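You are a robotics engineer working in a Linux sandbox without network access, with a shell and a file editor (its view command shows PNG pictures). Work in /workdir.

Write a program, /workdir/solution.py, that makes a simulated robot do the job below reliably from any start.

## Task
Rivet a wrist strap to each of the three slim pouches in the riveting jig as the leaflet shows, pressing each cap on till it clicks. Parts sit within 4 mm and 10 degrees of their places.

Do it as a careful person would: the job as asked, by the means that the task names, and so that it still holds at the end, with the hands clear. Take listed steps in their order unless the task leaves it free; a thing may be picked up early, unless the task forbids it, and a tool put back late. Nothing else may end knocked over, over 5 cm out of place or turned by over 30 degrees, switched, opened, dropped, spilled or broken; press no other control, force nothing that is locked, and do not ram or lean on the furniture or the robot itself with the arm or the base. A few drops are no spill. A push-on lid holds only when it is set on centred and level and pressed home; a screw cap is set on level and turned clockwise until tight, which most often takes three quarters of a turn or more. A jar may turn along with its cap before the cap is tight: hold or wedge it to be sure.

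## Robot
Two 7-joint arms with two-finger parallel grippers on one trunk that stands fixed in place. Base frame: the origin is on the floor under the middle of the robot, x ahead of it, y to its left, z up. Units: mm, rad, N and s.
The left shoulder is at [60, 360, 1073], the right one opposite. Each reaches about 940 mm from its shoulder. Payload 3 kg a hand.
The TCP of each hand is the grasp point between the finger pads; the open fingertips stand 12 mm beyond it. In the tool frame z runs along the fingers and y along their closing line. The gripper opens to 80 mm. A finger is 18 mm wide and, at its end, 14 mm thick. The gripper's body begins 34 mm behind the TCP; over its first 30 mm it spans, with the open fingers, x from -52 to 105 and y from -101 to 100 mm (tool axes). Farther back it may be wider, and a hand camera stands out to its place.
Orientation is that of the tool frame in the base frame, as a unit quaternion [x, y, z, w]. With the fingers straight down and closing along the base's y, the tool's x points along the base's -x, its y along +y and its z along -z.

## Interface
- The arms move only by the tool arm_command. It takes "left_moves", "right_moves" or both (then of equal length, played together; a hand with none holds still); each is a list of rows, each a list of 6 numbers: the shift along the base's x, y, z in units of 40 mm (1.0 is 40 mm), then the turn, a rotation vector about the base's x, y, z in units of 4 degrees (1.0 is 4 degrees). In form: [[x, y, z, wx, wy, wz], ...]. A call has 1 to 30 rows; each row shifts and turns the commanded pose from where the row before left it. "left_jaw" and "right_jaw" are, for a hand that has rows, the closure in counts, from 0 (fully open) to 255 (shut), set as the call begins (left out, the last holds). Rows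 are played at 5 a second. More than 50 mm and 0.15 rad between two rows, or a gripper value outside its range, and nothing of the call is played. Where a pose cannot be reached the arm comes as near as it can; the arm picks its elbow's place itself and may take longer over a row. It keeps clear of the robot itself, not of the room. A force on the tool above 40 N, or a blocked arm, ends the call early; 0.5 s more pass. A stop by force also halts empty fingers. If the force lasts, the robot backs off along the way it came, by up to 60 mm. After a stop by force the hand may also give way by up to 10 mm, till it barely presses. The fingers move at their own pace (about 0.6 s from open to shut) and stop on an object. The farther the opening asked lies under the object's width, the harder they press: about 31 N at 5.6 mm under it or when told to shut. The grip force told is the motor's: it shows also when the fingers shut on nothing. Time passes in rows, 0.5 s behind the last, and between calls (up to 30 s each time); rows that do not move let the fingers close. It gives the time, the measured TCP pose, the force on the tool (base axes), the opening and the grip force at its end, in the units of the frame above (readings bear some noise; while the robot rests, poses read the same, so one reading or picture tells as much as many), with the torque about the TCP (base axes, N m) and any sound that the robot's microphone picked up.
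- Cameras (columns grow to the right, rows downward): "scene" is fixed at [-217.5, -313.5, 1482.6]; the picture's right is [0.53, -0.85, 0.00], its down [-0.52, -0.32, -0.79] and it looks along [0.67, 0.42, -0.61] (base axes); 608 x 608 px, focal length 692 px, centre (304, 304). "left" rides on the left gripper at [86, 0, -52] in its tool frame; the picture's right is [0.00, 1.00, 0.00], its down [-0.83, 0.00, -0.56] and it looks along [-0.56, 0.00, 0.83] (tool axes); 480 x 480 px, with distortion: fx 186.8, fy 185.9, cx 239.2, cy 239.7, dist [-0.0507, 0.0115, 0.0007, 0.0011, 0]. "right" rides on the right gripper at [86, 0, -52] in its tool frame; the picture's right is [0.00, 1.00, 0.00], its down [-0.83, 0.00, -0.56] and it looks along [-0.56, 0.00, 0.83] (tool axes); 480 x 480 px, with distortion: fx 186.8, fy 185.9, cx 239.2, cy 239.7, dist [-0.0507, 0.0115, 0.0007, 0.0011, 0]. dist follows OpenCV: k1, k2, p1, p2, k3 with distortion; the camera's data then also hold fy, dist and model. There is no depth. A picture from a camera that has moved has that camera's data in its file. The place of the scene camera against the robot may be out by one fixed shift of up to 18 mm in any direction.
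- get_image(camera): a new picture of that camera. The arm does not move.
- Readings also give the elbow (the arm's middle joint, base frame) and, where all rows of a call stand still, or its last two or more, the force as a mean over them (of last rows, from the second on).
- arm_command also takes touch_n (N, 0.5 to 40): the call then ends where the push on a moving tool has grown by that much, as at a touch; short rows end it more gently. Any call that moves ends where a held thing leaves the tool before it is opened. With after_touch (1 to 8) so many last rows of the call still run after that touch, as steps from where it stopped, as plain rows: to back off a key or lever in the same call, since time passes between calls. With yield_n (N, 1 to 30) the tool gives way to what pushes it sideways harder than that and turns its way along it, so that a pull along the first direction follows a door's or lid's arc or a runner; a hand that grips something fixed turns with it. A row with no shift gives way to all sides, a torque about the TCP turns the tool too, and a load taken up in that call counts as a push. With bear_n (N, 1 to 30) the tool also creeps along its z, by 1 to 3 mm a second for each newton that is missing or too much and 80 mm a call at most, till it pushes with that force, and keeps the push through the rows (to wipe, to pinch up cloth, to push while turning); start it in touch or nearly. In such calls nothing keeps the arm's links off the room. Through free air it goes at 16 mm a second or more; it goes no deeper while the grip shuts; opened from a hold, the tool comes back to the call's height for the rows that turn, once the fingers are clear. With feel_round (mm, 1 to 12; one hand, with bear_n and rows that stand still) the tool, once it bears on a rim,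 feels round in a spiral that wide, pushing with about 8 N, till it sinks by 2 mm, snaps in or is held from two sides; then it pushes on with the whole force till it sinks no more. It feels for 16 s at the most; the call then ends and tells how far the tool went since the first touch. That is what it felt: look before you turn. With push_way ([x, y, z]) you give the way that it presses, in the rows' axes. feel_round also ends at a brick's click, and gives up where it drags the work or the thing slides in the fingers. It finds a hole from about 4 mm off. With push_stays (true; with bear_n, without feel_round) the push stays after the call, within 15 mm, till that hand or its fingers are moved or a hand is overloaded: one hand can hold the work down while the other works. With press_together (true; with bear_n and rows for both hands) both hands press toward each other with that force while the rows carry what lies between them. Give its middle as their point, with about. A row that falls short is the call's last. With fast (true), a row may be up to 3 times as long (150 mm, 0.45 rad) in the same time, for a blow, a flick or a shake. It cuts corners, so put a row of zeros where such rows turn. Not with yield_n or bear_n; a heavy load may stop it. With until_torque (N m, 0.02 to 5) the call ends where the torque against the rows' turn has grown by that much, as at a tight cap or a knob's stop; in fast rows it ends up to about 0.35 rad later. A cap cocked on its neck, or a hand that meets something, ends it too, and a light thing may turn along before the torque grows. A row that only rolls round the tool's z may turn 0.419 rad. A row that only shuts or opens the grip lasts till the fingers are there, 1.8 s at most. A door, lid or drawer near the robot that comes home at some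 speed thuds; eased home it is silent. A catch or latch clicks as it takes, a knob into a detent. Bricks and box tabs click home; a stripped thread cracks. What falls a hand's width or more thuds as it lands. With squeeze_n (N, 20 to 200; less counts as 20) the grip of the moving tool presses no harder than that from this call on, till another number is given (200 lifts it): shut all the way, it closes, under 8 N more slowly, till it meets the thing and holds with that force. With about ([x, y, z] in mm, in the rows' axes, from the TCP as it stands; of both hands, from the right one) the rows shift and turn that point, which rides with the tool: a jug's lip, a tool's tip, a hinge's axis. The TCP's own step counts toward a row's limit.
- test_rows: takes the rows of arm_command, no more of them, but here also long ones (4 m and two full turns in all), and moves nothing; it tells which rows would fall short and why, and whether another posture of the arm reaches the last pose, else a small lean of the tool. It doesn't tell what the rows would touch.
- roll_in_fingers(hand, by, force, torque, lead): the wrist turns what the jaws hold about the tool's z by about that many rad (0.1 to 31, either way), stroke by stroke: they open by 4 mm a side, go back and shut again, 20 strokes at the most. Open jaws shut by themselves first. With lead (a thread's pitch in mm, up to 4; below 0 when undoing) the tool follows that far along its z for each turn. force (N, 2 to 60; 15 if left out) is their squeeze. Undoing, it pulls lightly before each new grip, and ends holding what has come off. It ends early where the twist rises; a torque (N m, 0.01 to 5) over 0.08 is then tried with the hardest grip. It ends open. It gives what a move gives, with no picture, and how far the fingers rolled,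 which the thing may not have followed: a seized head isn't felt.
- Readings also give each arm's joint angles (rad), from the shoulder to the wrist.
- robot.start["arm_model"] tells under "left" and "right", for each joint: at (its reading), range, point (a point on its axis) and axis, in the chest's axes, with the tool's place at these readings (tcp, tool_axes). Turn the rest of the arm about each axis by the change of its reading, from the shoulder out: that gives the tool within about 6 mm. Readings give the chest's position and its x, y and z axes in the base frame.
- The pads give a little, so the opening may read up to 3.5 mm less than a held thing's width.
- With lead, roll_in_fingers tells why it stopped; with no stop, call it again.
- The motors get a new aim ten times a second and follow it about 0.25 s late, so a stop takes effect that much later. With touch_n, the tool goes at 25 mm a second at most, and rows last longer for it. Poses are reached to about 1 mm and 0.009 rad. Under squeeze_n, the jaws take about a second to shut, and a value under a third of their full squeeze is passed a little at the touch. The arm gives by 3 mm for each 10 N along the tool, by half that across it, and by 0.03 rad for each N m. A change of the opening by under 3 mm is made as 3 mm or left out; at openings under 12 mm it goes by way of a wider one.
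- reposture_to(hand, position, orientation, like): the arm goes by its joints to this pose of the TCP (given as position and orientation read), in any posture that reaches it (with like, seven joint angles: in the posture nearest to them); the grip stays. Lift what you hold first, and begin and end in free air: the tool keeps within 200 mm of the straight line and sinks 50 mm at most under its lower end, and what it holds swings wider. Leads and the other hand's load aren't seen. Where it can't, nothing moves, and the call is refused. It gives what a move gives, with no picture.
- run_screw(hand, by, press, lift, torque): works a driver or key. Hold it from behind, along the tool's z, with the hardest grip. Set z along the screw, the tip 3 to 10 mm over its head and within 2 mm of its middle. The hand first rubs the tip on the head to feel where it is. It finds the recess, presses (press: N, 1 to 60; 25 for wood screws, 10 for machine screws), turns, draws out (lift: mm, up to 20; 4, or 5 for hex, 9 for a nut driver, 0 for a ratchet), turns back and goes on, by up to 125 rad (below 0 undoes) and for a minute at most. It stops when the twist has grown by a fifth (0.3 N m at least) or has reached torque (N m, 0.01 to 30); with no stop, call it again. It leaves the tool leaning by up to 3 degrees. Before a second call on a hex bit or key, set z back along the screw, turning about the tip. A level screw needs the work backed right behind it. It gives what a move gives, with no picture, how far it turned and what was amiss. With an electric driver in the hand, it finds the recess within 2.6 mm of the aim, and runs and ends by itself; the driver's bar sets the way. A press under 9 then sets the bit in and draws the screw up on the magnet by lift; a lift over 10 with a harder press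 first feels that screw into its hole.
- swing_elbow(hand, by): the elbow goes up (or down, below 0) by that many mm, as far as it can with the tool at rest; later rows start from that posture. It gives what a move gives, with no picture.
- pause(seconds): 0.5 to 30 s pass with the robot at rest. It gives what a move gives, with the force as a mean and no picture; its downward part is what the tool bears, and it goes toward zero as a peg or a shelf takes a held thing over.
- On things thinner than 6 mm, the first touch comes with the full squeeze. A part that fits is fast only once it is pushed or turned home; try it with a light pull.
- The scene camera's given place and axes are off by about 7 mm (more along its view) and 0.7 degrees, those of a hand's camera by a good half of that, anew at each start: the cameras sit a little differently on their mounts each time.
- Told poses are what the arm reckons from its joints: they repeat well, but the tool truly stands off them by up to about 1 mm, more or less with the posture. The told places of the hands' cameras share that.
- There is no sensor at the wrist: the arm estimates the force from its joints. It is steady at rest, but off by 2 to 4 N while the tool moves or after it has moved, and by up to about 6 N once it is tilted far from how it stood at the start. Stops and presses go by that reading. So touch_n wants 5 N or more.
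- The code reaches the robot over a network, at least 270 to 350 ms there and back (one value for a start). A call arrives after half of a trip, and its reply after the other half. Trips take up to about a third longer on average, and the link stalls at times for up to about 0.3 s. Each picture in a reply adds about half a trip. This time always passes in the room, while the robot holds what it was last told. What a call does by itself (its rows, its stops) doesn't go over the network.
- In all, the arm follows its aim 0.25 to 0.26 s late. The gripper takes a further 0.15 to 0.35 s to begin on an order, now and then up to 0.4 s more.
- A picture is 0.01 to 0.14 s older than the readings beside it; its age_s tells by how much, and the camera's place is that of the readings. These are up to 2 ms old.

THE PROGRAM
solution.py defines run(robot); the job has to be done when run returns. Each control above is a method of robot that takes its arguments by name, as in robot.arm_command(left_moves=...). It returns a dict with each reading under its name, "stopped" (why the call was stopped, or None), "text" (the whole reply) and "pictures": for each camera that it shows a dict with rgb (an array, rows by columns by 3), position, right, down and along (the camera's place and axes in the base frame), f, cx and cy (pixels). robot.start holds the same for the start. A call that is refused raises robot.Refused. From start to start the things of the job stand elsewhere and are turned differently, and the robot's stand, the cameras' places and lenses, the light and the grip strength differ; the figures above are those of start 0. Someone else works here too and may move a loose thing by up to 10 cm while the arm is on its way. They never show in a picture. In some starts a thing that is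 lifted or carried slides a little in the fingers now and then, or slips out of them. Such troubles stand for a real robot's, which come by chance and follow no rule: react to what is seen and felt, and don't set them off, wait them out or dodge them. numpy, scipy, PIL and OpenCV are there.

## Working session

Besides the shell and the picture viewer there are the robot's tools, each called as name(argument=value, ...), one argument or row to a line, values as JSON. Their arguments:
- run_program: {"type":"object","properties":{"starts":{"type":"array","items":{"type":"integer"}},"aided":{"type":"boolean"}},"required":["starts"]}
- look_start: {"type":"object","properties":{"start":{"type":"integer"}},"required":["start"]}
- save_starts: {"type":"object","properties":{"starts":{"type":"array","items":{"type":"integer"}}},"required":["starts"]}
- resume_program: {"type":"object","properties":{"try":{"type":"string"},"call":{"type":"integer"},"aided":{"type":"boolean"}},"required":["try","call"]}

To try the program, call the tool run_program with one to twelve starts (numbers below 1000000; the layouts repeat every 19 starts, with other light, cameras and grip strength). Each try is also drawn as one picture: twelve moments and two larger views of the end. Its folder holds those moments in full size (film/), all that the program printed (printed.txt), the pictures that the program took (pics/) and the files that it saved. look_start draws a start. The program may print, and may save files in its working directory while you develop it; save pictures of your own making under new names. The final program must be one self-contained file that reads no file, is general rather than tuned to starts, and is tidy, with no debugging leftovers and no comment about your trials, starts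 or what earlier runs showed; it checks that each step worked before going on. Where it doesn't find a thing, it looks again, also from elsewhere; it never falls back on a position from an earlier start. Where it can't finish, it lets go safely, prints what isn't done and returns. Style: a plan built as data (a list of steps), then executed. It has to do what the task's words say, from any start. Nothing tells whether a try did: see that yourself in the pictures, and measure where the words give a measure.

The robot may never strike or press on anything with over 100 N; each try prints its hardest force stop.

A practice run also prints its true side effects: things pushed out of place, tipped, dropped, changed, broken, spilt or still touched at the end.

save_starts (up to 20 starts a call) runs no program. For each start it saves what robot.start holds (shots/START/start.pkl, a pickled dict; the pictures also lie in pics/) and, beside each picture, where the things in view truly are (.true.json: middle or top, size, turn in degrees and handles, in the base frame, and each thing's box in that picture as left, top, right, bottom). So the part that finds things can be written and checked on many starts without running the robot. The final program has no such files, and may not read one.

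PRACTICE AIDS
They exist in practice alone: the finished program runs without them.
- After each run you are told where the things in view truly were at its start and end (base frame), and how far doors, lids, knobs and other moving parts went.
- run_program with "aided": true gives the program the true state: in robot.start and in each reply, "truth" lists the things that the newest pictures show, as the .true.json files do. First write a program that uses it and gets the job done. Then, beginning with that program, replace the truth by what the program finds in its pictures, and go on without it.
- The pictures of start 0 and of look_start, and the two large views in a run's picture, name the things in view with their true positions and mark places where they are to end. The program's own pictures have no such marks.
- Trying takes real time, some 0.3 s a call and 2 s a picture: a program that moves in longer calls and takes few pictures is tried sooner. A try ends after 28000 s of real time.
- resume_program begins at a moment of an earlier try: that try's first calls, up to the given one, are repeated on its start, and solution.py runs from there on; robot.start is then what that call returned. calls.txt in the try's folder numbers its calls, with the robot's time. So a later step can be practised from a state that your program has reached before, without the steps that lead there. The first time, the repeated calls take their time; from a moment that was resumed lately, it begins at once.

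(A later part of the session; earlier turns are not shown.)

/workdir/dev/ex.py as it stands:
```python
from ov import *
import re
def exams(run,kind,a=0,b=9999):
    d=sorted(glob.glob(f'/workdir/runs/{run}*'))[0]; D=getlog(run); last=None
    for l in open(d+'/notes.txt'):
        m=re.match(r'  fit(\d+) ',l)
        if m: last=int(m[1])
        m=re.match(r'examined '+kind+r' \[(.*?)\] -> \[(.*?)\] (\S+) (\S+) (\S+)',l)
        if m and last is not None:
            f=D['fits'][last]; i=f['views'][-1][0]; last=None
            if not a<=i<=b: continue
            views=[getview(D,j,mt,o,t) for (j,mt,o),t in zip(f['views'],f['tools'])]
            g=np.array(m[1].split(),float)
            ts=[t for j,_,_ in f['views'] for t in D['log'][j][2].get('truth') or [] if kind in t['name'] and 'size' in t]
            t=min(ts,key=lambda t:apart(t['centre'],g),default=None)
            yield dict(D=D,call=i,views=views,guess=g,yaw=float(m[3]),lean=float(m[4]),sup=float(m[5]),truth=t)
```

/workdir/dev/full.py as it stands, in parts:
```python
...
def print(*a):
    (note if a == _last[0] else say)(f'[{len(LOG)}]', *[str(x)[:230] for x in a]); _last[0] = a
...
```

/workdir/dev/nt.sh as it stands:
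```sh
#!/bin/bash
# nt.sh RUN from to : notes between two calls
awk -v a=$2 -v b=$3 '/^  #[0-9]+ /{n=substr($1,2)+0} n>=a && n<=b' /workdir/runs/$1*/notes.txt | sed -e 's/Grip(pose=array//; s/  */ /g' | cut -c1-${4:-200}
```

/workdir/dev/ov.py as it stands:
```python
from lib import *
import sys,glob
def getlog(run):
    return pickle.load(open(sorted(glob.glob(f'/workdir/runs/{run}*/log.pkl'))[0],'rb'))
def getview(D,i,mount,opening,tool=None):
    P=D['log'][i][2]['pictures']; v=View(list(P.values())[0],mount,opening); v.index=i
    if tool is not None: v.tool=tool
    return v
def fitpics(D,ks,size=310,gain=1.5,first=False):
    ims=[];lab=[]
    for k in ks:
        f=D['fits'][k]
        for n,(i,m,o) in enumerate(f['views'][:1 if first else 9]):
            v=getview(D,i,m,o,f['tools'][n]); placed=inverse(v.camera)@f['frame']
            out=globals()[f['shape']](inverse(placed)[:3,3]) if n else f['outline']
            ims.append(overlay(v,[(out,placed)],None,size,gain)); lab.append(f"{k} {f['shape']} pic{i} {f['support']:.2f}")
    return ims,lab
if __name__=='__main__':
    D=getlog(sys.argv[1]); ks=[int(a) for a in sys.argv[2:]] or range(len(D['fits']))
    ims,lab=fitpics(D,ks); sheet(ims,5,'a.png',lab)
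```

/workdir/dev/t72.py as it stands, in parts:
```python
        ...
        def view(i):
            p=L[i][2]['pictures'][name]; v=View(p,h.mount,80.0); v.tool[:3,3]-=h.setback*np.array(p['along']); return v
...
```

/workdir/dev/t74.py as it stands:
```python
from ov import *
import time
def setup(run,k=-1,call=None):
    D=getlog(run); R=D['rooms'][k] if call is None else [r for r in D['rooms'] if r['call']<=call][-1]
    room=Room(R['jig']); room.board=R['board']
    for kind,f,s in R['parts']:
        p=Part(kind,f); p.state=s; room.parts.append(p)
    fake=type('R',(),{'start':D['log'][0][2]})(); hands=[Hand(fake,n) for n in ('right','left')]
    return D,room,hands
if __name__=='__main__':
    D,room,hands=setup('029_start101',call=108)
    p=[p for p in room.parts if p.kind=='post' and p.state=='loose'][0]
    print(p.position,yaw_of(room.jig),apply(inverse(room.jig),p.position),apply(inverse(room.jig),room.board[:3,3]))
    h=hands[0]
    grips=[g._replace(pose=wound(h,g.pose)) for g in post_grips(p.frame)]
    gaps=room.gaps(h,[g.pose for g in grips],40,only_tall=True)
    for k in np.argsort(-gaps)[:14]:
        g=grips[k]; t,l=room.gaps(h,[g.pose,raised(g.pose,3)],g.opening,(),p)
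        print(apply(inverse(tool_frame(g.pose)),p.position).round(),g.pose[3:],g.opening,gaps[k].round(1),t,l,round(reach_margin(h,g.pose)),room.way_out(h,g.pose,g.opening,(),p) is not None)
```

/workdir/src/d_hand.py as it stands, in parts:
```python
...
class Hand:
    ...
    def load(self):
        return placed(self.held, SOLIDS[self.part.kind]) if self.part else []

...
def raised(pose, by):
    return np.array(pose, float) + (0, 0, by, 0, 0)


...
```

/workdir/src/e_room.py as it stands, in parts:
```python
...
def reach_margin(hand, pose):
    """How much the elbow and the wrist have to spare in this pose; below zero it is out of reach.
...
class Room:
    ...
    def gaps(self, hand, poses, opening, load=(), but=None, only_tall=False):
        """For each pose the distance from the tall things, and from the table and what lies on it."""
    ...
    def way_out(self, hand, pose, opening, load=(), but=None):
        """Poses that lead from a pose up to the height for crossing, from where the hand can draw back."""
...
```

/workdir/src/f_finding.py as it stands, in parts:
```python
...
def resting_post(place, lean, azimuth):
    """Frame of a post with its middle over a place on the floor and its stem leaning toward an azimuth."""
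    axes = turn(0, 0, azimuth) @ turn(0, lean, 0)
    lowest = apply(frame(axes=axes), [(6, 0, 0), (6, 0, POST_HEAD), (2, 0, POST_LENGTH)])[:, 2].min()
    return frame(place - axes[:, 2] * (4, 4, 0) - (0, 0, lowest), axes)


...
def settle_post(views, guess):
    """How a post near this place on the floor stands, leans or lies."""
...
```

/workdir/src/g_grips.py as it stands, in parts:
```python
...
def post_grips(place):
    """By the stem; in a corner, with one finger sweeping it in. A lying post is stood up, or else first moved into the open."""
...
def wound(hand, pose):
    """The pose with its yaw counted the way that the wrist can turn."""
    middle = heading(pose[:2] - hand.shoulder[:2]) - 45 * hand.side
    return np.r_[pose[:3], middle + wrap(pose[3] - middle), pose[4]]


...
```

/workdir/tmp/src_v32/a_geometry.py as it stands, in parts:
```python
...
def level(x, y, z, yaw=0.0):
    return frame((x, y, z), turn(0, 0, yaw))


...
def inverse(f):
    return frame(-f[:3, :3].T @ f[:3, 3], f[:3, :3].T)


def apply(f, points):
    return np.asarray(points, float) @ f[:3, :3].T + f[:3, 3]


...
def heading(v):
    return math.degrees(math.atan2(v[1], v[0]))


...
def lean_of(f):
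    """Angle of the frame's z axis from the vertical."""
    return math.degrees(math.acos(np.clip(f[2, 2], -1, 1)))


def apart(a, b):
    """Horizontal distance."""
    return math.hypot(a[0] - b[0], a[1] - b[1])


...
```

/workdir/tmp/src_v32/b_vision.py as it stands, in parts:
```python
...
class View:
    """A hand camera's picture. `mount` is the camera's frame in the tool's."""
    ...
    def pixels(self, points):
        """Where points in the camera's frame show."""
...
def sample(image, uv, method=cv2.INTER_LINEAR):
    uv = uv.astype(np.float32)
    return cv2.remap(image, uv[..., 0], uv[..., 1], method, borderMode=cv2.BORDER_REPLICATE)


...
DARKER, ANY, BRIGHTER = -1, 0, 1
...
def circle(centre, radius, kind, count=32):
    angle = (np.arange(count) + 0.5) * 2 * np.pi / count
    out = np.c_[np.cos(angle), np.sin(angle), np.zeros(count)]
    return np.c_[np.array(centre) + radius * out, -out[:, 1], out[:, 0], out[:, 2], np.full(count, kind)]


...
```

```bash
cd /workdir && sed -n 60,182p src/c_shapes.py; cat src/b_vision.py
```

```text
    path = points[:, None] + span(0.5, 20, 0.5)[:, None] * unit(eye - points)[:, None]
    return ((np.hypot(path[..., 0], path[..., 1]) < radius) & (path[..., 2] > low) & (path[..., 2] < high)).any(1)


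def turned(profile):
    """Points on a turned part with this profile of radii and heights."""
    angle = np.radians(span(0, 352.5, 7.5))
    return np.vstack([np.c_[radius * np.cos(angle), radius * np.sin(angle), np.full(len(angle), z)] for radius, z in profile])


def silhouette(profile, eye):
    """The outline of a convex turned part."""
    body, ahead = turned(profile), unit(-eye)
    right = unit(np.cross(ahead, (0.001, 0.002, 1)))
    rays = body - eye
    flat = np.c_[rays @ right, rays @ np.cross(right, ahead)] / (rays @ ahead)[:, None]
    rim = body[cv2.convexHull(flat.astype(np.float32), returnPoints=False).ravel()]
    steps = np.roll(rim, -1, 0) - rim
    return np.c_[rim + steps / 2, unit(steps), np.full(len(rim), ANY)]


def head_shape(eye):
    """A post's head: its upper edge from above, else its silhouette and the flat under it."""
    rise = unit(eye)[2]
    head = circle((0, 0, POST_HEAD), 6.0, ANY, 36) if rise > 0.45 else silhouette(HEAD_PROFILE, eye)
    if rise < -0.3:
        head = np.vstack([head, circle((0, 0, 0), HEAD_PROFILE[0][0], ANY, 24)])
    return head[~crosses(head[:, :3], eye, 2.7, POST_HEAD, POST_LENGTH + 0.5)]


def post_shape(eye):
    stem = stem_shape(eye)
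    return np.vstack([head_shape(eye), stem[~crosses(stem[:, :3], eye, 6.3, 0, POST_HEAD)]])


def board_shape(eye):
    x, y, z = BOARD
    edges = polyline([(-x, -y), (x, -y), (x, y), (-x, y), (-x, -y)], z, ANY, 5)
    return skirted(edges, eye, z)


def underside_shape(eye):
    """The cap's flat underside with the hole in it."""
    return np.vstack([circle((0, 0, 0), radius, kind, 24) * (1, -1, 1, 1, -1, 1, 1) for radius, kind in ((6.4, ANY), (2.2, DARKER))])


def toppled_cap_shape(eye):
    outline = silhouette(CAP_PROFILE, eye)
    return np.vstack([outline, underside_shape(eye)]) if unit(eye)[2] < -0.3 else outline


def cap_shape(eye):
    """From above, only the dome stands out against what lies behind it."""
    outline = toppled_cap_shape(eye)
    return outline[outline[:, 2] > 3.0] if unit(eye)[2] > 0.2 else outline


def dome_shape(eye):
    """The part of the cap that mirrors the ceiling; its wall mirrors the floor."""
    return silhouette(((6.15, 5.2), *CAP_PROFILE[2:]), eye)


def gripped_cap_shape(eye):
    """Over the dark tab the whole cap stands out."""
    outline = silhouette(CAP_PROFILE, eye)
    outline[:, 6] = BRIGHTER
    return outline


def two_faced(shape):
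    """A pouch's back is the mirror image of its face."""
    def either(eye):
        if eye[2] > POUCH_HIGH[2] / 2:
            return shape(eye)
        outline = shape(eye * (1, 1, -1) + (0, 0, POUCH_HIGH[2])) * (1, 1, -1, -1, -1, 1, 1)
        outline[:, 2] += POUCH_HIGH[2]
        return outline
    return either


@two_faced
def flap_shape(eye):
    (x, right, _), (_, left, _) = POUCH_LOW, POUCH_HIGH
    edges = polyline([(11, left), (x, left), (x, right), (11, right)], FLAP_TOP, DARKER, 2.5)
    stitches = [polyline([(-10.5, y + 1), (-10.5, y - 1)], FLAP_TOP, BRIGHTER, 2) for y in span(-10.6, 34.4, 5)]
    stitches += [polyline([(-9.4, y - 1), (-9.4, y + 1)], FLAP_TOP, BRIGHTER, 2) for y in span(-10.6, 34.4, 5)]
    edges = skirted(edges, eye, FLAP_TOP - FLAP_LOW)
    edges[:, 6] = ANY
    return np.vstack([edges, circle((0, 0, FLAP_TOP), 2.9, ANY, 28), *stitches])


def gripped_flap_shape(eye, opening):
    """Between the fingers the pouch is squashed to their opening."""
    outline = flap_shape(eye)
    outline[:, 1] *= min(1.0, (opening + 1.2) / (POUCH_HIGH[1] - POUCH_LOW[1]))
    return outline


@two_faced
def pouch_shape(eye):
    (_, right, _), (end, left, _) = POUCH_LOW, POUCH_HIGH
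    sides = np.vstack([polyline([(15, right), (end - 3, right)], 11.0, DARKER, 4),
                       polyline([(end - 3, left), (15, left)], 11.0, DARKER, 4)])
    return np.vstack([flap_shape(eye), sides[np.abs(facing(sides, eye)) < 0.45]])


def tab_shape(eye):
    half = [(10.9, 0), (10.9, 5.8), (4.2, 11.2), (0, 11.5), (-5.8, 11.4), (-14.5, 5.5), (-17.5, 5.5)]
    edges = np.vstack([polyline(half, TAB_THICK, DARKER, 1.2), polyline([(-21.05, 5), (-21.05, 0)], TAB_THICK, DARKER, 1.2),
                       polyline([(-29.2, 0), (-29.2, 3.8)], 4.7, DARKER, 1.2),
                       polyline([(-33, 4), (-39, 4)], 4.7, DARKER, 1.5),
                       polyline([(-49, 4), (-56, 4)], 4.7, DARKER, 1.5)])
    outline = [skirted(mirrored(edges), eye, TAB_THICK), circle((TAB_STUD, 0, 5.3), 3.7, BRIGHTER, 16)]
    if unit(eye)[2] > 0.9:
        outline.append(circle((0, 0, TAB_THICK), 2.45, DARKER, 20))
    return np.vstack(outline)


def lying_tab_shape(eye):
    """With the steel ring and the start of the strap, which show where the tab lies on something dark."""
    outer, inner = (circle((TAB_RING, 0, 2.2), radius, BRIGHTER, 40)[6:15] for radius in (9.2, 7.0))
    strap = polyline([(-58.5, 6.3), (-67, 6.6)], 3.0, DARKER)
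    return np.vstack([tab_shape(eye), mirrored(np.vstack([outer, inner * (1, 1, 1, -1, -1, -1, 1), strap]))])
# ---------------------------------------------------------------- pictures

NOMINAL_MOUNT = frame((86.3, 0, -52.0), turn(0, -34.2, 0) @ turn(0, 0, 90))
FINGERTIP = 12.0
FINGER_HULLS = (
    [(x, y, z) for y in (-0.3, 14.6) for x, z in ((9.3, 9.9), (4, 12.3), (-6, 12.3), (-9.3, 8), (-9.3, -6), (9.3, -6))],
    [(x, y, z) for x in (-10.5, 10.5) for y, z in ((7.5, -5), (17, -5), (14, -40), (34, -28))],
)
HAND_BODY = (11.0, 0.0, -34.0)
BLUR = 1.1


class View:
    """A hand camera's picture. `mount` is the camera's frame in the tool's."""

    def __init__(self, picture, mount, opening):
        u, _, vt = np.linalg.svd(np.stack([picture['right'], picture['down'], picture['along']], 1))
        self.tool = frame(picture['position'], u @ vt) @ inverse(NOMINAL_MOUNT)
        self.mount = mount
        self.opening = opening
        self.focal = np.array([picture['f'], picture.get('fy', picture['f'])], float)
        self.centre = np.array([picture['cx'], picture['cy']], float)
        self.dist = [float(d) for d in picture.get('dist', np.zeros(5))]
        self.rgb = np.asarray(picture['rgb'], np.float32)
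        self.smooth, self.blurred = (cv2.GaussianBlur(self.rgb, (0, 0), blur) for blur in (0.7, BLUR))
        self.hidden = self.gripper_mask()

    @property
    def camera(self):
        return self.tool @ self.mount

    def pixels(self, points):
        """Where points in the camera's frame show."""
        depth = np.maximum(points[..., 2], 1.0)
        x, y = np.clip(points[..., 0] / depth, -3, 3), np.clip(points[..., 1] / depth, -3, 3)
        k1, k2, p1, p2, k3 = self.dist
        r = x * x + y * y
        gain = 1 + r * (k1 + r * (k2 + r * k3))
        bent = np.stack([x * gain + 2 * p1 * x * y + p2 * (r + 2 * x * x),
                         y * gain + 2 * p2 * x * y + p1 * (r + 2 * y * y)], -1)
        return bent * self.focal + self.centre

    def project(self, points):
        return self.pixels(apply(inverse(self.camera), points))

    def cover(self, hulls):
        """Mask of the pixels that these convex things take up."""
        mask = np.zeros(self.rgb.shape[:2], np.uint8)
        for hull in hulls:
            seen = apply(inverse(self.camera), hull)
            if (np.hypot(seen[:, 0], seen[:, 1]) < 2.5 * seen[:, 2]).all():
                cv2.fillConvexPoly(mask, cv2.convexHull(np.round(self.pixels(seen) * 8).astype(np.int32)), 1, shift=3)
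        return cv2.dilate(mask, np.ones((3, 3), np.uint8))

    def gripper_mask(self):
        mask = self.cover(apply(self.tool, (np.array(hull) + (0, self.opening / 2, 0)) * (1, side, 1))
                          for hull in FINGER_HULLS for side in (1, -1))
        mask[int(self.project(apply(self.tool, HAND_BODY))[1]) - 7:] = 1
        return mask

    def without(self, solid):
        """The same view with the boxes of a solid left out of it."""
        view = copy.copy(self)
        view.hidden = self.hidden | self.cover(apply(middle, corners(-half, half)) for middle, half in solid)
        return view

    def shows(self, uv, past_gripper=True):
        rows, columns = self.hidden.shape
        inside = (uv[..., 0] > 3) & (uv[..., 0] < columns - 4) & (uv[..., 1] > 3) & (uv[..., 1] < rows - 4)
        if not past_gripper:
            return inside
        u = np.clip(np.round(uv[..., 0]), 0, columns - 1).astype(int)
        v = np.clip(np.round(uv[..., 1]), 0, rows - 1).astype(int)
        return inside & (self.hidden[v, u] == 0)


def sample(image, uv, method=cv2.INTER_LINEAR):
    uv = uv.astype(np.float32)
    return cv2.remap(image, uv[..., 0], uv[..., 1], method, borderMode=cv2.BORDER_REPLICATE)


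# ---------------------------------------------------------------- outlines
# An outline is an array with a row for each point on a thing's edges: the
# point, the edge's direction and the kind of step in colour. Seen from the
# camera, the thing lies to the left of the direction.

DARKER, ANY, BRIGHTER = -1, 0, 1


def line(a, b, kind, step=1.5):
    a, b = np.array(a, float), np.array(b, float)
    count = max(1, int(round(np.linalg.norm(b - a) / step)))
    points = a + (np.arange(count)[:, None] + 0.5) / count * (b - a)
    return np.c_[points, np.tile(unit(b - a), (count, 1)), np.full(count, kind)]


def polyline(points, z, kind, step=1.5):
    return np.vstack([line((*a, z), (*b, z), kind, step) for a, b in zip(points, points[1:])])


def circle(centre, radius, kind, count=32):
    angle = (np.arange(count) + 0.5) * 2 * np.pi / count
    out = np.c_[np.cos(angle), np.sin(angle), np.zeros(count)]
    return np.c_[np.array(centre) + radius * out, -out[:, 1], out[:, 0], out[:, 2], np.full(count, kind)]


def facing(outline, eye):
    """For level edges: the cosine between the way out of the thing and the way to the eye."""
    out = np.c_[outline[:, 4], -outline[:, 3], np.zeros(len(outline))]
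    return (out * unit(eye - outline[:, :3])).sum(1)


def mirrored(outline):
    return np.vstack([outline, outline * (1, -1, 1, -1, 1, -1, 1)])


def finger_outline(opening):
    one = np.vstack([
        line((9, 9.45, -4.5), (9, 9.45, 7.5), DARKER, 0.8),
        line((9, 14.3, -4.5), (9, 14.3, 7.0), BRIGHTER, 1.2),
        line((9, 8.0, 9.7), (9, 2.0, 9.7), DARKER, 0.6),
        line((-7, 8.0, -6.05), (7, 8.0, -6.05), DARKER, 1.2),
        line((-9, 1.2, -5.5), (-9, 7.0, -5.5), DARKER, 0.6),
    ])
    one[:, 1] += opening / 2
    return mirrored(one)


# ---------------------------------------------------------------- fitting

Sight = namedtuple('Sight', 'view shape place past_gripper', defaults=(True,))
Sight.__doc__ = """One thing in one picture. place(x) gives the thing's frame in the camera's
for the unknowns x; shape(eye) gives its outline as seen from a point in its own frame."""
Fit = namedtuple('Fit', 'x support')


def trace(view, outline, placed):
    """Pixels of the outline and their outward normals, for one frame or a stack of frames."""
    axes = np.swapaxes(placed[..., :3, :3], -1, -2)
    points = outline[:, :3] @ axes + placed[..., None, :3, 3]
    uv = view.pixels(points)
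    along = unit(view.pixels(points + 0.2 * outline[:, 3:6] @ axes) - uv)
    return uv, np.stack([-along[..., 1], along[..., 0]], -1)


def contrast(inside, outside, kind):
    """Strength of the step between two colours, against their brightness."""
    step = inside - outside
    light = step.mean(-1)
    tint = np.linalg.norm(step - light[..., None], axis=-1)
    return np.where(kind == ANY, np.hypot(light, 1.5 * tint), light * kind)


def find_edges(view, uv, normals, kind, reach):
    """For each point the offset along its normal to the best edge, and the edge's strength."""
    offsets = span(-reach - 0.75, reach + 0.75, 0.25)
    profile = sample(view.smooth, uv[:, None] + offsets[:, None] * normals[:, None], cv2.INTER_CUBIC)
    steps = contrast(profile[:, :-4], profile[:, 4:], kind[:, None])
    offsets = offsets[2:-2]
    middle = steps[:, 1:-1]
    peaks = np.where((middle >= steps[:, :-2]) & (middle >= steps[:, 2:]), middle, 0)
    best = (peaks * np.exp(-0.7 * (offsets[1:-1] / reach) ** 2)).argmax(1)
    rows = np.arange(len(uv))
    a, b, c = (steps[rows, best + k] for k in range(3))
    fine = np.clip(0.5 * (a - c) / np.minimum(a - 2 * b + c, -1e-6), -1, 1)
    strength = np.maximum(peaks[rows, best], 0) / (profile.mean((1, 2)) + 20)
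    return offsets[best + 1] + 0.25 * fine, strength


def fit(sights, start, spread, reaches=(4, 3, 2, 1.5, 1.5)):
    """Move the unknowns till the outlines lie on the pictures' edges. `spread` is how far each
    may be off its start. Also gives for each sight the share of its outline that met an edge."""
    start, spread = np.array(start, float), np.array(spread, float)
    x = start.copy()
    support = []
    for reach in reaches:
        found = []
        for sight in sights:
            placed = sight.place(x)
            outline = sight.shape(inverse(placed)[:3, 3])
            uv, normals = trace(sight.view, outline, placed)
            keep = sight.view.shows(uv, sight.past_gripper)
            if keep.sum() < 6:
                found.append(None)
                continue
            outline, uv, normals = outline[keep], uv[keep], normals[keep]
            offset, strength = find_edges(sight.view, uv, normals, outline[:, 6], reach)
            found.append((outline[:, :3], uv + offset[:, None] * normals, normals, np.clip(strength / 0.05, 0, 1) ** 2,
                          max(keep.sum(), 0.35 * len(keep))))
        live = [(sight, f) for sight, f in zip(sights, found) if f]
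        if not live:
            return Fit(x, [0.0] * len(sights))

        def misses(values):
            return [((s.view.pixels(apply(s.place(values), f[0])) - f[1]) * f[2]).sum(1) for s, f in live]

        miss = np.concatenate(misses(x))
        slope = np.stack([np.concatenate(misses(x + 0.02 * e)) - miss for e in np.eye(len(x))], 1) / 0.02
        trust = np.concatenate([f[3] for _, f in live])
        change = np.zeros(len(x))
        for scale in (reach / 2, reach / 3, reach / 4, reach / 4):
            weight = trust / (1 + ((miss + slope @ change) / scale) ** 2) / 0.5 ** 2
            change = -np.linalg.solve(slope.T @ (weight[:, None] * slope) + np.diag(spread ** -2),
                                      slope.T @ (weight * miss) + (x - start) / spread ** 2)
        x = x + change
        shares = iter(float(f[3] @ (np.abs(m) < 0.7) / f[4]) for m, (_, f) in zip(misses(x), live))
        support = [next(shares) if f else 0.0 for f in found]
    return Fit(x, support)


def scores(view, outline, placed, past_gripper=True):
    """How well the outline lies on edges, from 0 to 1, for each of a stack of frames."""
    result = []
    for first in range(0, len(placed), 2000):
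        uv, normals = trace(view, outline, placed[first:first + 2000])
        inside, outside = sample(view.blurred, uv - BLUR * normals), sample(view.blurred, uv + BLUR * normals)
        step = contrast(inside, outside, outline[:, 6]) / ((inside + outside).mean(-1) / 2 + 20)
        seen = view.shows(uv, past_gripper)
        result.append((np.tanh(step / 0.12) * seen).sum(1) / np.maximum(seen.sum(1), 0.5 * len(outline)))
    return np.concatenate(result)


def shifted(base, shifts):
    """A stack of frames: `base` moved by each shift along the outer axes."""
    stack = np.tile(base, (len(shifts), 1, 1))
    stack[:, :3, 3] += shifts
    return stack


def grid(*ranges):
    return np.array(list(itertools.product(*ranges)), float)


def locate_fingers(view):
    """The camera's frame in the tool's, from the fingers in one picture."""
    outline = finger_outline(view.opening)
    shifts = grid(span(-9.1, 9.1, 0.7), span(-9.1, 9.1, 0.7), span(-13, 19, 1.0))
    placed = shifted(inverse(NOMINAL_MOUNT), -shifts)
    shift = shifts[scores(view, outline, placed, past_gripper=False).argmax()]
    sight = Sight(view, lambda eye: outline, lambda x: inverse(NOMINAL_MOUNT @ nudge(x)), False)
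    return fit([sight], (*shift, 0, 0, 0), (3, 3, 3, 0.3, 0.3, 0.3), (2.5, 2, 1.5, 1.5))


Found = namedtuple('Found', 'frame support')
FIXED = 1e-3
FLAT = (1.5, 1.5, FIXED, FIXED, FIXED, FIXED)
FLAT_TURNING = (1.5, 1.5, FIXED, FIXED, FIXED, 3)


def best_shift(views, shape, guess, shifts):
    """The guess moved by that shift which lays its outline best on the pictures' edges."""
    stack = shifted(guess, shifts)
    total = np.mean([scores(view, shape(apply(inverse(guess), view.camera[:3, 3])), inverse(view.camera) @ stack) for view in views], 0)
    return Found(stack[total.argmax()], float(total.max()))


def locate(views, shape, guess, spread, search=0.0, reaches=(3, 2, 1.5, 1.5)):
    """A thing's frame from its outline, starting at a guess that may be `search` off sideways.
    `spread` says how freely it shifts along and turns about its own axes."""
    if search:
        steps = span(-search, search, 0.75)
        guess = best_shift(views, shape, guess, grid(steps, steps, [0])).frame
    sights = [Sight(view, shape, lambda x, seen=inverse(view.camera) @ guess: seen @ nudge(x)) for view in views]
    result = fit(sights, np.zeros(6), spread, reaches)
    return Found(guess @ nudge(result.x), float(np.mean(result.support)))


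def ranked(candidates):
    return sorted(candidates, key=lambda found: -found.support)
```

```bash
cd /workdir/dev && cat > t108.py <<'EOF'
from ex import *
import os
from multiprocessing import Pool
def collect(run):
    out=[]
    try:
        D=getlog(run)
    except Exception as e: return out
    if not D['log'][0][2].get('truth'): return out
    for e in exams(run,'post'):
        t=e['truth']; g=e['guess']
        near=t is not None and apart(t['centre'],g)<16
        R=[r for r in D['rooms'] if r['call']<=e['call']][-1]
        out.append(dict(run=run,call=e['call'],pics=[(D['log'][v.index][2]['pictures'],v.mount,v.opening,v.tool) for v in e['views']],guess=g,sup=e['sup'],lean=e['lean'],truth=t if near else None,room=R))
    return out
if __name__=='__main__':
    runs=[os.path.basename(p)+'/../'+os.path.basename(p) for p in sorted(glob.glob('/workdir/runs/03[2347]_*'))+sorted(glob.glob('/workdir/runs/02[78]_*'))]
    with Pool(4) as P: data=sum(P.map(collect,runs),[])
    pickle.dump(data,open('/workdir/tmp/postset.pkl','wb'))
    import collections
    print(len(data),collections.Counter(None if d['truth'] is None else int(d['truth']['tilt']//20*20) for d in data))
    print([d['truth'] for d in data if d['truth'] and d['truth']['tilt']>60][0])
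EOF
nproc; free -g | head -2; time python t108.py
```

```text
2
               total        used        free      shared  buff/cache   available
Mem:               3           0           3           0           0           3
226 Counter({None: 120, 0: 61, 100: 40, 20: 3, 40: 2})
{'name': 'rivet post', 'centre': [519.0, -103.0, 744.0], 'size': [12.0, 12.0, 15.0], 'yaw': -49.0, 'tilt': 109, 'foot_top_z': [735.0, 753.0]}
real	0m17.704s
user	0m9.322s
sys	0m7.196s
```

```bash
cd /workdir/dev && cat > t109.py <<'EOF'
from ov import *
data=pickle.load(open('/workdir/tmp/postset.pkl','rb'))
def views_of(d):
    vs=[]
    for P,m,o,t in d['pics']:
        v=View(list(P.values())[0],m,o); v.tool=t; vs.append(v)
    return vs
def white(view,place,radii=(1,2,3,4,5,6,7,8),q=97):
    disc=apply(inverse(view.camera),place)+np.vstack([circle((0,0,0),r,ANY,int(6*r))[:,:3] for r in radii])
    return np.percentile(sample(view.smooth,view.pixels(disc)[None]).min(-1),q)/np.median(view.smooth[view.hidden==0,1])
if __name__=='__main__':
    rows=[]
    for d in data:
        vs=views_of(d); f=settle_post(vs,level(*d['guess']))
        mid=apply(f.frame,(0,0,4))
        t=d['truth']; cls='none' if t is None else 'up' if t['tilt']<15 else 'lying' if t['tilt']>70 else 'lean'
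        err=np.linalg.norm(apply(f.frame,(0,0,7.5))-t['centre']) if t else -1
        rel=apply(inverse(d['room']['jig']),mid)
        rows.append((cls,d['run'].split('/')[0],d['call'],len(vs),round(f.support,2),round(lean_of(f.frame)),round(err,1),np.round([white(v,mid) for v in vs],2),rel.round()))
    pickle.dump(rows,open('/workdir/tmp/postrows.pkl','wb'))
    for r in sorted(rows,key=lambda r:(r[0],r[4])):
        if r[0]=='none' and r[4]<0.38 or r[0]=='up' and r[4]>0.55: continue
        print(*r)
EOF
time python t109.py
```

```text
lean 034_start4 92 3 0.55 0 0.9 [1.49 1.74 1.67] [-45.  -0.  21.]
lean 034_start4 104 3 0.6 0 0.9 [1.39 1.77 1.64] [-45.  -0.  21.]
lean 028_start91 52 3 0.69 39 0.5 [1.3  1.26 1.37] [ -50. -176.    6.]
lean 034_start10 89 3 0.73 26 0.9 [1.26 1.47 1.15] [-46.  -1.  21.]
lean 032_start91 51 3 0.74 41 0.8 [1.32 1.27 1.35] [ -50. -177.    6.]
lying 037_start131 113 3 0.34 38 5.2 [1.46 1.42 1.21] [ -99. -196.    6.]
lying 032_start81 100 3 0.45 109 3.1 [1.89 1.65 1.46] [  38. -197.    5.]
lying 037_start131 127 3 0.46 109 1.3 [1.35 1.21 1.18] [-103. -200.    5.]
lying 037_start55 111 3 0.48 109 0.9 [2.18 1.86 1.79] [  15. -184.    5.]
lying 037_start55 152 3 0.48 109 1.5 [2.23 1.93 1.9 ] [  15. -184.    5.]
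lying 037_start131 208 3 0.5 109 1.5 [1.57 1.47 1.22] [ -99. -199.    5.]
lying 037_start118 115 3 0.51 109 1.1 [2.25 1.94 1.87] [   1. -191.    5.]
lying 037_start131 222 3 0.51 109 1.3 [1.53 1.47 1.1 ] [ -99. -199.    5.]
lying 032_start81 115 3 0.52 109 0.5 [1.99 1.71 1.34] [  36. -200.    5.]
lying 037_start118 101 3 0.52 109 1.2 [2.23 1.93 1.93] [   1. -190.    6.]
lying 037_start131 191 3 0.53 109 0.9 [1.52 1.11 1.19] [-100. -195.    5.]
lying 027_start81 98 3 0.54 109 0.7 [1.87 2.1  1.51] [  38. -194.    5.]
lying 037_start112 99 3 0.55 109 0.5 [1.71 1.27 1.53] [-100. -204.    5.]
lying 037_start118 168 3 0.55 109 0.8 [2.27 1.79 1.76] [   1. -191.    5.]
lying 037_start131 174 3 0.55 109 0.8 [1.58 1.19 1.21] [-103. -200.    5.]
lying 037_start131 239 3 0.55 109 0.9 [1.54 1.25 1.23] [ -99. -198.    5.]
lying 037_start55 213 3 0.55 109 1.2 [2.15 1.9  1.79] [  15. -184.    5.]
lying 037_start74 102 3 0.55 109 0.6 [1.42 1.63 1.29] [-101. -200.    5.]
lying 037_start116 53 3 0.58 109 1.9 [1.64 1.55 1.55] [ -23. -229.    5.]
lying 037_start36 115 3 0.58 109 0.9 [1.79 1.83 1.58] [  -6. -214.    5.]
lying 037_start125 118 3 0.6 109 0.9 [1.73 1.77 1.3 ] [  40. -256.    5.]
lying 037_start55 53 3 0.61 109 0.8 [1.89 1.66 1.36] [  49. -207.    5.]
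lying 032_start81 52 3 0.63 109 0.8 [1.67 1.36 1.1 ] [  53. -222.    6.]
lying 037_start93 139 3 0.63 109 1.0 [1.29 1.73 1.54] [   8. -194.    6.]
lying 034_start2 53 3 0.64 109 0.9 [1.97 1.56 1.59] [ -24. -229.    5.]
lying 037_start131 65 3 0.64 109 1.1 [1.32 1.46 1.18] [  49. -207.    5.]
lying 037_start112 51 3 0.65 109 0.6 [1.81 1.47 1.37] [  49. -208.    6.]
lying 037_start36 52 3 0.65 109 0.7 [1.47 1.47 1.37] [  50. -207.    5.]
lying 037_start74 53 3 0.65 109 0.3 [1.86 1.62 1.31] [  49. -208.    5.]
lying 032_start81 131 3 0.66 109 0.7 [1.82 1.57 1.44] [  42. -185.    5.]
lying 028_start87 108 3 0.66 109 1.1 [1.74 1.89 1.36] [  42. -257.    5.]
lying 037_start119 50 3 0.67 109 0.8 [1.93 1.35 1.23] [  53. -222.    5.]
lying 028_start87 50 3 0.67 109 0.8 [1.48 1.68 1.29] [  10. -266.    5.]
lying 034_start5 51 3 0.69 109 0.8 [2.22 1.55 1.49] [  54. -222.    5.]
lying 037_start125 60 3 0.7 109 0.8 [1.41 1.57 1.4 ] [  10. -266.    5.]
lying 027_start81 45 3 0.7 109 1.1 [1.67 1.32 1.2 ] [  53. -222.    6.]
lying 037_start119 125 3 0.71 109 0.6 [1.9  1.77 1.46] [ -16. -215.    5.]
lying 037_start93 53 3 0.72 109 1.1 [1.55 1.58 1.33] [  49. -207.    5.]
lying 037_start118 55 3 0.81 109 0.3 [1.45 0.9  1.83] [  74. -244.    5.]
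lying 034_start4 69 3 0.84 109 1.0 [1.2  0.89 1.43] [  73. -245.    5.]
none 034_start5 112 3 0.38 109 -1 [0.47 0.51 0.47] [ -33. -272.   28.]
none 037_start119 232 2 0.38 109 -1 [0.89 1.06] [101. 151.  16.]
none 032_start92 98 3 0.39 109 -1 [0.34 0.33 0.37] [ 90. 472.  27.]
none 034_start2 93 3 0.39 109 -1 [0.4  0.31 0.64] [-87. 260.  27.]
none 034_start5 66 3 0.39 109 -1 [0.84 0.76 0.84] [92. 55. 15.]
none 034_start5 142 3 0.39 109 -1 [0.7  0.76 0.65] [-172. -335.    5.]
none 037_start119 179 2 0.39 109 -1 [0.78 0.55] [139. 318.  28.]
none 027_start86 47 3 0.39 0 -1 [0.92 0.86 0.77] [-24. 251.   4.]
none 028_start89 107 3 0.39 41 -1 [0.46 0.36 0.69] [ 31. 314.  30.]
none 034_start5 105 3 0.4 0 -1 [0.65 0.71 0.81] [ 72. 185.  26.]
none 037_start119 169 2 0.4 109 -1 [0.84 1.25] [101. 143.  16.]
none 032_start92 162 2 0.41 33 -1 [0.88 1.14] [ 103. -139.   17.]
none 034_start2 189 3 0.42 37 -1 [0.69 0.44 0.48] [-107.  459.    7.]
none 032_start92 800 3 0.43 0 -1 [2.4  2.14 1.31] [ -47. -257.   13.]
none 034_start2 133 3 0.43 109 -1 [0.48 0.52 1.07] [196. 285.  28.]
none 037_start36 109 3 0.45 0 -1 [0.99 0.85 0.81] [-46. -95.  21.]
none 032_start92 757 1 0.46 109 -1 [0.92] [ 95. -86.  16.]
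none 037_start93 125 3 0.46 0 -1 [0.9  0.7  0.71] [-46. -95.  21.]
none 034_start5 258 2 0.47 49 -1 [0.56 0.62] [172. 358.  28.]
none 032_start92 818 3 0.49 109 -1 [0.53 0.37 0.82] [  30. -109.   16.]
none 034_start2 121 3 0.49 109 -1 [0.73 0.98 1.45] [-156.  274.   26.]
none 034_start5 188 3 0.49 109 -1 [0.55 0.57 0.35] [ 83. 355.  22.]
none 037_start36 175 2 0.49 109 -1 [0.95 1.15] [ 95. 152.  15.]
none 032_start92 755 3 0.5 109 -1 [0.56 0.39 0.92] [  30. -110.   15.]
none 034_start2 167 3 0.5 0 -1 [0.96 1.26 0.93] [ 75. 338.   4.]
none 037_start119 103 3 0.51 109 -1 [1.03 0.78 0.79] [-46. -94.  22.]
none 034_start5 153 2 0.52 44 -1 [0.54 0.67] [171. 358.  30.]
none 037_start118 127 2 0.53 30 -1 [0.75 1.22] [103. 155.   6.]
none 037_start93 112 3 0.54 109 -1 [1.06 0.83 0.75] [-47. -95.  22.]
none 028_start89 85 2 0.55 109 -1 [0.67 1.29] [105. 153.   5.]
none 037_start55 116 2 0.56 109 -1 [0.91 1.22] [104. 156.   6.]
none 037_start131 139 2 0.6 109 -1 [0.63 0.85] [102. 152.   5.]
none 032_start92 216 1 0.64 34 -1 [0.88] [106. -78.  18.]
up 037_start118 185 3 0.31 44 3.1 [1.19 1.23 1.16] [ -26. -190.    7.]
up 034_start10 106 3 0.55 0 1.2 [0.87 0.86 0.92] [-149.   10.    4.]
real	1m18.217s
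user	1m12.618s
sys	0m0.813s
```

```bash
cd /workdir/dev && python - <<'EOF'
import pickle,numpy as np
rows=pickle.load(open('/workdir/tmp/postrows.pkl','rb'))
print(sorted((round(float(np.median(r[7])),2),r[4]) for r in rows if r[0]=='up')[:30])
print(sorted((round(float(np.median(r[7])),2),r[4],r[5]) for r in rows if r[0]=='none')[-14:])
EOF
./nt.sh 037_start131 172 250 150 | grep -E "^grip|^examined|^\[|jaw': (255|19[0-9]|18[0-9])|touch_n': 6"
```

```text
[(0.87, 0.55), (0.88, 0.64), (0.89, 0.62), (0.9, 0.64), (0.93, 0.71), (0.93, 0.77), (0.93, 0.83), (0.94, 0.75), (0.95, 0.58), (0.95, 0.69), (0.95, 0.71), (0.95, 0.73), (0.97, 0.78), (0.98, 0.82), (1.0, 0.78), (1.01, 0.63), (1.01, 0.76), (1.01, 0.83), (1.02, 0.57), (1.02, 0.71), (1.03, 0.79), (1.04, 0.7), (1.04, 0.74), (1.04, 0.78), (1.05, 0.75), (1.05, 0.76), (1.06, 0.66), (1.06, 0.79), (1.07, 0.69), (1.07, 0.74)]
[(1.02, 0.07, 0), (1.02, 0.15, 109), (1.02, 0.22, 0), (1.03, 0.09, 0), (1.04, 0.09, 0), (1.04, 0.4, 109), (1.05, 0.49, 109), (1.06, 0.34, 50), (1.07, 0.11, 0), (1.07, 0.56, 109), (1.08, 0.17, 0), (1.14, 0.08, 0), (2.13, 0.35, 39), (2.14, 0.43, 0)]
examined post [416.09 -32.16 740.27] -> [409.73 -36.05 746.56] -150 109 0.546457339961045
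grip post [409.73 -36.05 746.56] right ([422.9 , -27.68, 752.77, 32.41, 0. ]), opening=18.0, width=3.4, grade=2.0)
 #175 t=313.4 r [423.4, -28.5, 791.6] F [0.6, -1.8, 0.7] w 18.1 {'right_jaw': 198} 
 #179 t=320.0 r [422.9, -28.3, 752.5] F [0.3, 0.0, 1.1] w 2.9 {'right_jaw': 255} 
 #182 t=327.6 r [426.4, -24.8, 752.2] F [-0.5, -1.4, 1.7] w 2.9 {'touch_n': 6} stopped in row 20 (right hand): the force on the tool changed by as muc
 #183 t=329.4 r [426.4, -24.8, 752.2] F [-0.6, -1.4, 1.6] w 19.8 {'right_jaw': 191} 
examined post [417.81 -31.9 740.27] -> [412.29 -30.99 746.31] -150 109 0.5193517668279478
grip post [412.29 -30.99 746.31] right ([425.65, -22.92, 752.52, 31.13, 0. ]), opening=18.0, width=3.4, grade=2.0)
 #192 t=344.6 r [426.6, -24.6, 791.4] F [0.1, 0.2, -0.1] w 17.9 {'right_jaw': 198} 
 #196 t=351.2 r [426.3, -23.2, 752.2] F [1.0, -1.1, 1.0] w 3.0 {'right_jaw': 255} 
 #199 t=358.7 r [426.2, -24.4, 752.3] F [0.4, 0.2, 1.2] w 3.0 {'touch_n': 6} stopped in row 20 (right hand): the force on the tool changed by as much 
 #200 t=360.4 r [425.6, -24.8, 752.3] F [0.5, 0.2, 1.6] w 19.9 {'right_jaw': 191} 
examined post [417.03 -32.67 740.27] -> [413.55 -35.53 746.21] -135 109 0.47985046209307985
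examined post [417.59 -32.15 740.27] -> [413.41 -35.65 746.18] -135 109 0.5203874069078953
grip post [413.41 -35.65 746.18] right ([424.68, -24.86, 752.39, 43.77, 0. ]), opening=18.0, width=3.4, grade=2.0)
 #223 t=393.9 r [425.8, -26.3, 791.8] F [0.9, -0.1, 0.5] w 17.5 {'right_jaw': 198} 
 #227 t=400.2 r [425.0, -24.9, 752.4] F [1.2, 0.3, 0.6] w 3.0 {'right_jaw': 255} 
 #230 t=407.8 r [426.5, -24.6, 752.3] F [0.4, -1.2, 2.1] w 3.0 {'touch_n': 6} stopped in row 22 (right hand): the force on the tool changed by as much
 #231 t=409.4 r [426.5, -24.6, 752.4] F [0.6, -1.4, 2.2] w 19.9 {'right_jaw': 191} 
examined post [417.32 -32.39 740.27] -> [414.36 -35.26 746.2 ] -135 109 0.5386302869056547
grip post [414.36 -35.26 746.2 ] right ([425.49, -24.33, 752.42, 44.49, 0. ]), opening=18.0, width=3.4, grade=2.0)
 #240 t=424.8 r [425.7, -24.0, 791.8] F [1.5, -0.7, 1.1] w 18.1 {'right_jaw': 198} 
 #244 t=431.2 r [425.9, -24.8, 752.4] F [1.3, -0.2, 0.5] w 3.0 {'right_jaw': 255} 
 #247 t=436.0 r [426.2, -24.8, 765.4] F [0.1, 0.3, 1.1] w 0.0 {'touch_n': 6} stopped in row 9 (right hand): the held thing left the tool; the commande
[249] set a post into the right anvil: the post slipped out of the fingers
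```

```bash
cd /workdir/dev && cat > t110.py <<'EOF'
from t74 import *
D,room,hands=setup('037_start131',call=99)
p=[p for p in room.parts if p.kind=='post' and p.state=='loose'][0]
print(room.jig[:3,3],room.board[:3,3])
for az in (15,30,38,45,52,60,75):
  p.frame=resting_post(np.array([416.,-32,room.table]),109,az)
  h=hands[0]
  for g in list(post_grips(p.frame))[:2]:
        g=g._replace(pose=wound(h,g.pose))
        t,l=room.gaps(h,[g.pose,raised(g.pose,3)],g.opening,(),p)
        print(az,g.pose,t,l,round(reach_margin(h,g.pose)),room.way_out(h,g.pose,g.opening,(),p) is not None)
EOF
python t110.py; ./nt.sh 037_start131 180 183 150;./nt.sh 037_start131 197 200 150; python - <<'EOF'
from ov import *
D=getlog('037_start131')
for i in (179,182,196,199,227,230):
    q=D['log'][i][2]['right_orientation']; R=Rotation.from_quat(q).as_matrix(); print(i, round(heading(R[:,1])-90))
EOF
```

```text
[515.11 166.09 740.27] [ 538.53 -138.61  740.27]
15 [416.7  -31.81 756.08  15.    45.  ] [42.57 43.66] [-2.29  0.71] 131 True
15 [415.83 -32.04 756.02 195.   -28.  ] [82.28 83.37] [0.92 3.92] 127 True
30 [416.63 -31.64 756.08  30.    45.  ] [51.65 52.74] [-0.29  2.71] 119 True
30 [415.85 -32.09 756.02 210.   -28.  ] [92.1  93.19] [-4.46 -1.46] 90 True
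38 [416.57 -31.55 756.08  38.    45.  ] [67.17 68.26] [0.15 3.15] 116 True
38 [415.86 -32.11 756.02 218.   -28.  ] [100.67 101.76] [-4.46 -1.46] 71 True
45 [416.51 -31.49 756.08  45.    45.  ] [83.99 85.08] [0.15 3.15] 116 True
45 [415.88 -32.12 756.02 225.   -28.  ] [109.95 111.  ] [-4.46 -1.46] 54 True
52 [416.45 -31.43 756.08  52.    45.  ] [89.79 90.88] [0.15 3.15] 118 True
52 [415.89 -32.14 756.02 232.   -28.  ] [116.98 118.06] [-5.83 -5.83] 38 True
60 [416.36 -31.37 756.08  60.    45.  ] [97.08 98.17] [0.15 3.15] 122 True
60 [415.91 -32.15 756.02 240.   -28.  ] [110.71 111.8 ] [-14.06 -11.06] 18 True
75 [416.19 -31.3  756.08  75.    45.  ] [104.2  104.96] [0.15 3.15] 136 True
75 [415.96 -32.17 756.02 255.   -28.  ] [108.58 109.67] [-6.25 -6.25] -18 True
 #180 t=321.4 r [423.6, -28.3, 792.8] F [1.1, 0.1, 0.6] w 2.9 
 #181 t=322.7 r [426.2, -24.8, 778.8] F [0.6, -0.5, 0.7] w 2.9 
 #182 t=327.6 r [426.4, -24.8, 752.2] F [-0.5, -1.4, 1.7] w 2.9 {'touch_n': 6} stopped in row 20 (right hand): the force on the tool changed by as muc
 #183 t=329.4 r [426.4, -24.8, 752.2] F [-0.6, -1.4, 1.6] w 19.8 {'right_jaw': 191} 
 #197 t=352.6 r [426.3, -23.3, 793.7] F [1.1, -0.1, 0.2] w 3.0 
 #198 t=353.9 r [426.6, -25.2, 778.2] F [1.0, -0.2, 0.6] w 3.0 
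 #199 t=358.7 r [426.2, -24.4, 752.3] F [0.4, 0.2, 1.2] w 3.0 {'touch_n': 6} stopped in row 20 (right hand): the force on the tool changed by as much 
 #200 t=360.4 r [425.6, -24.8, 752.3] F [0.5, 0.2, 1.6] w 19.9 {'right_jaw': 191} 
179 32
182 45
196 31
199 45
227 44
230 45
```

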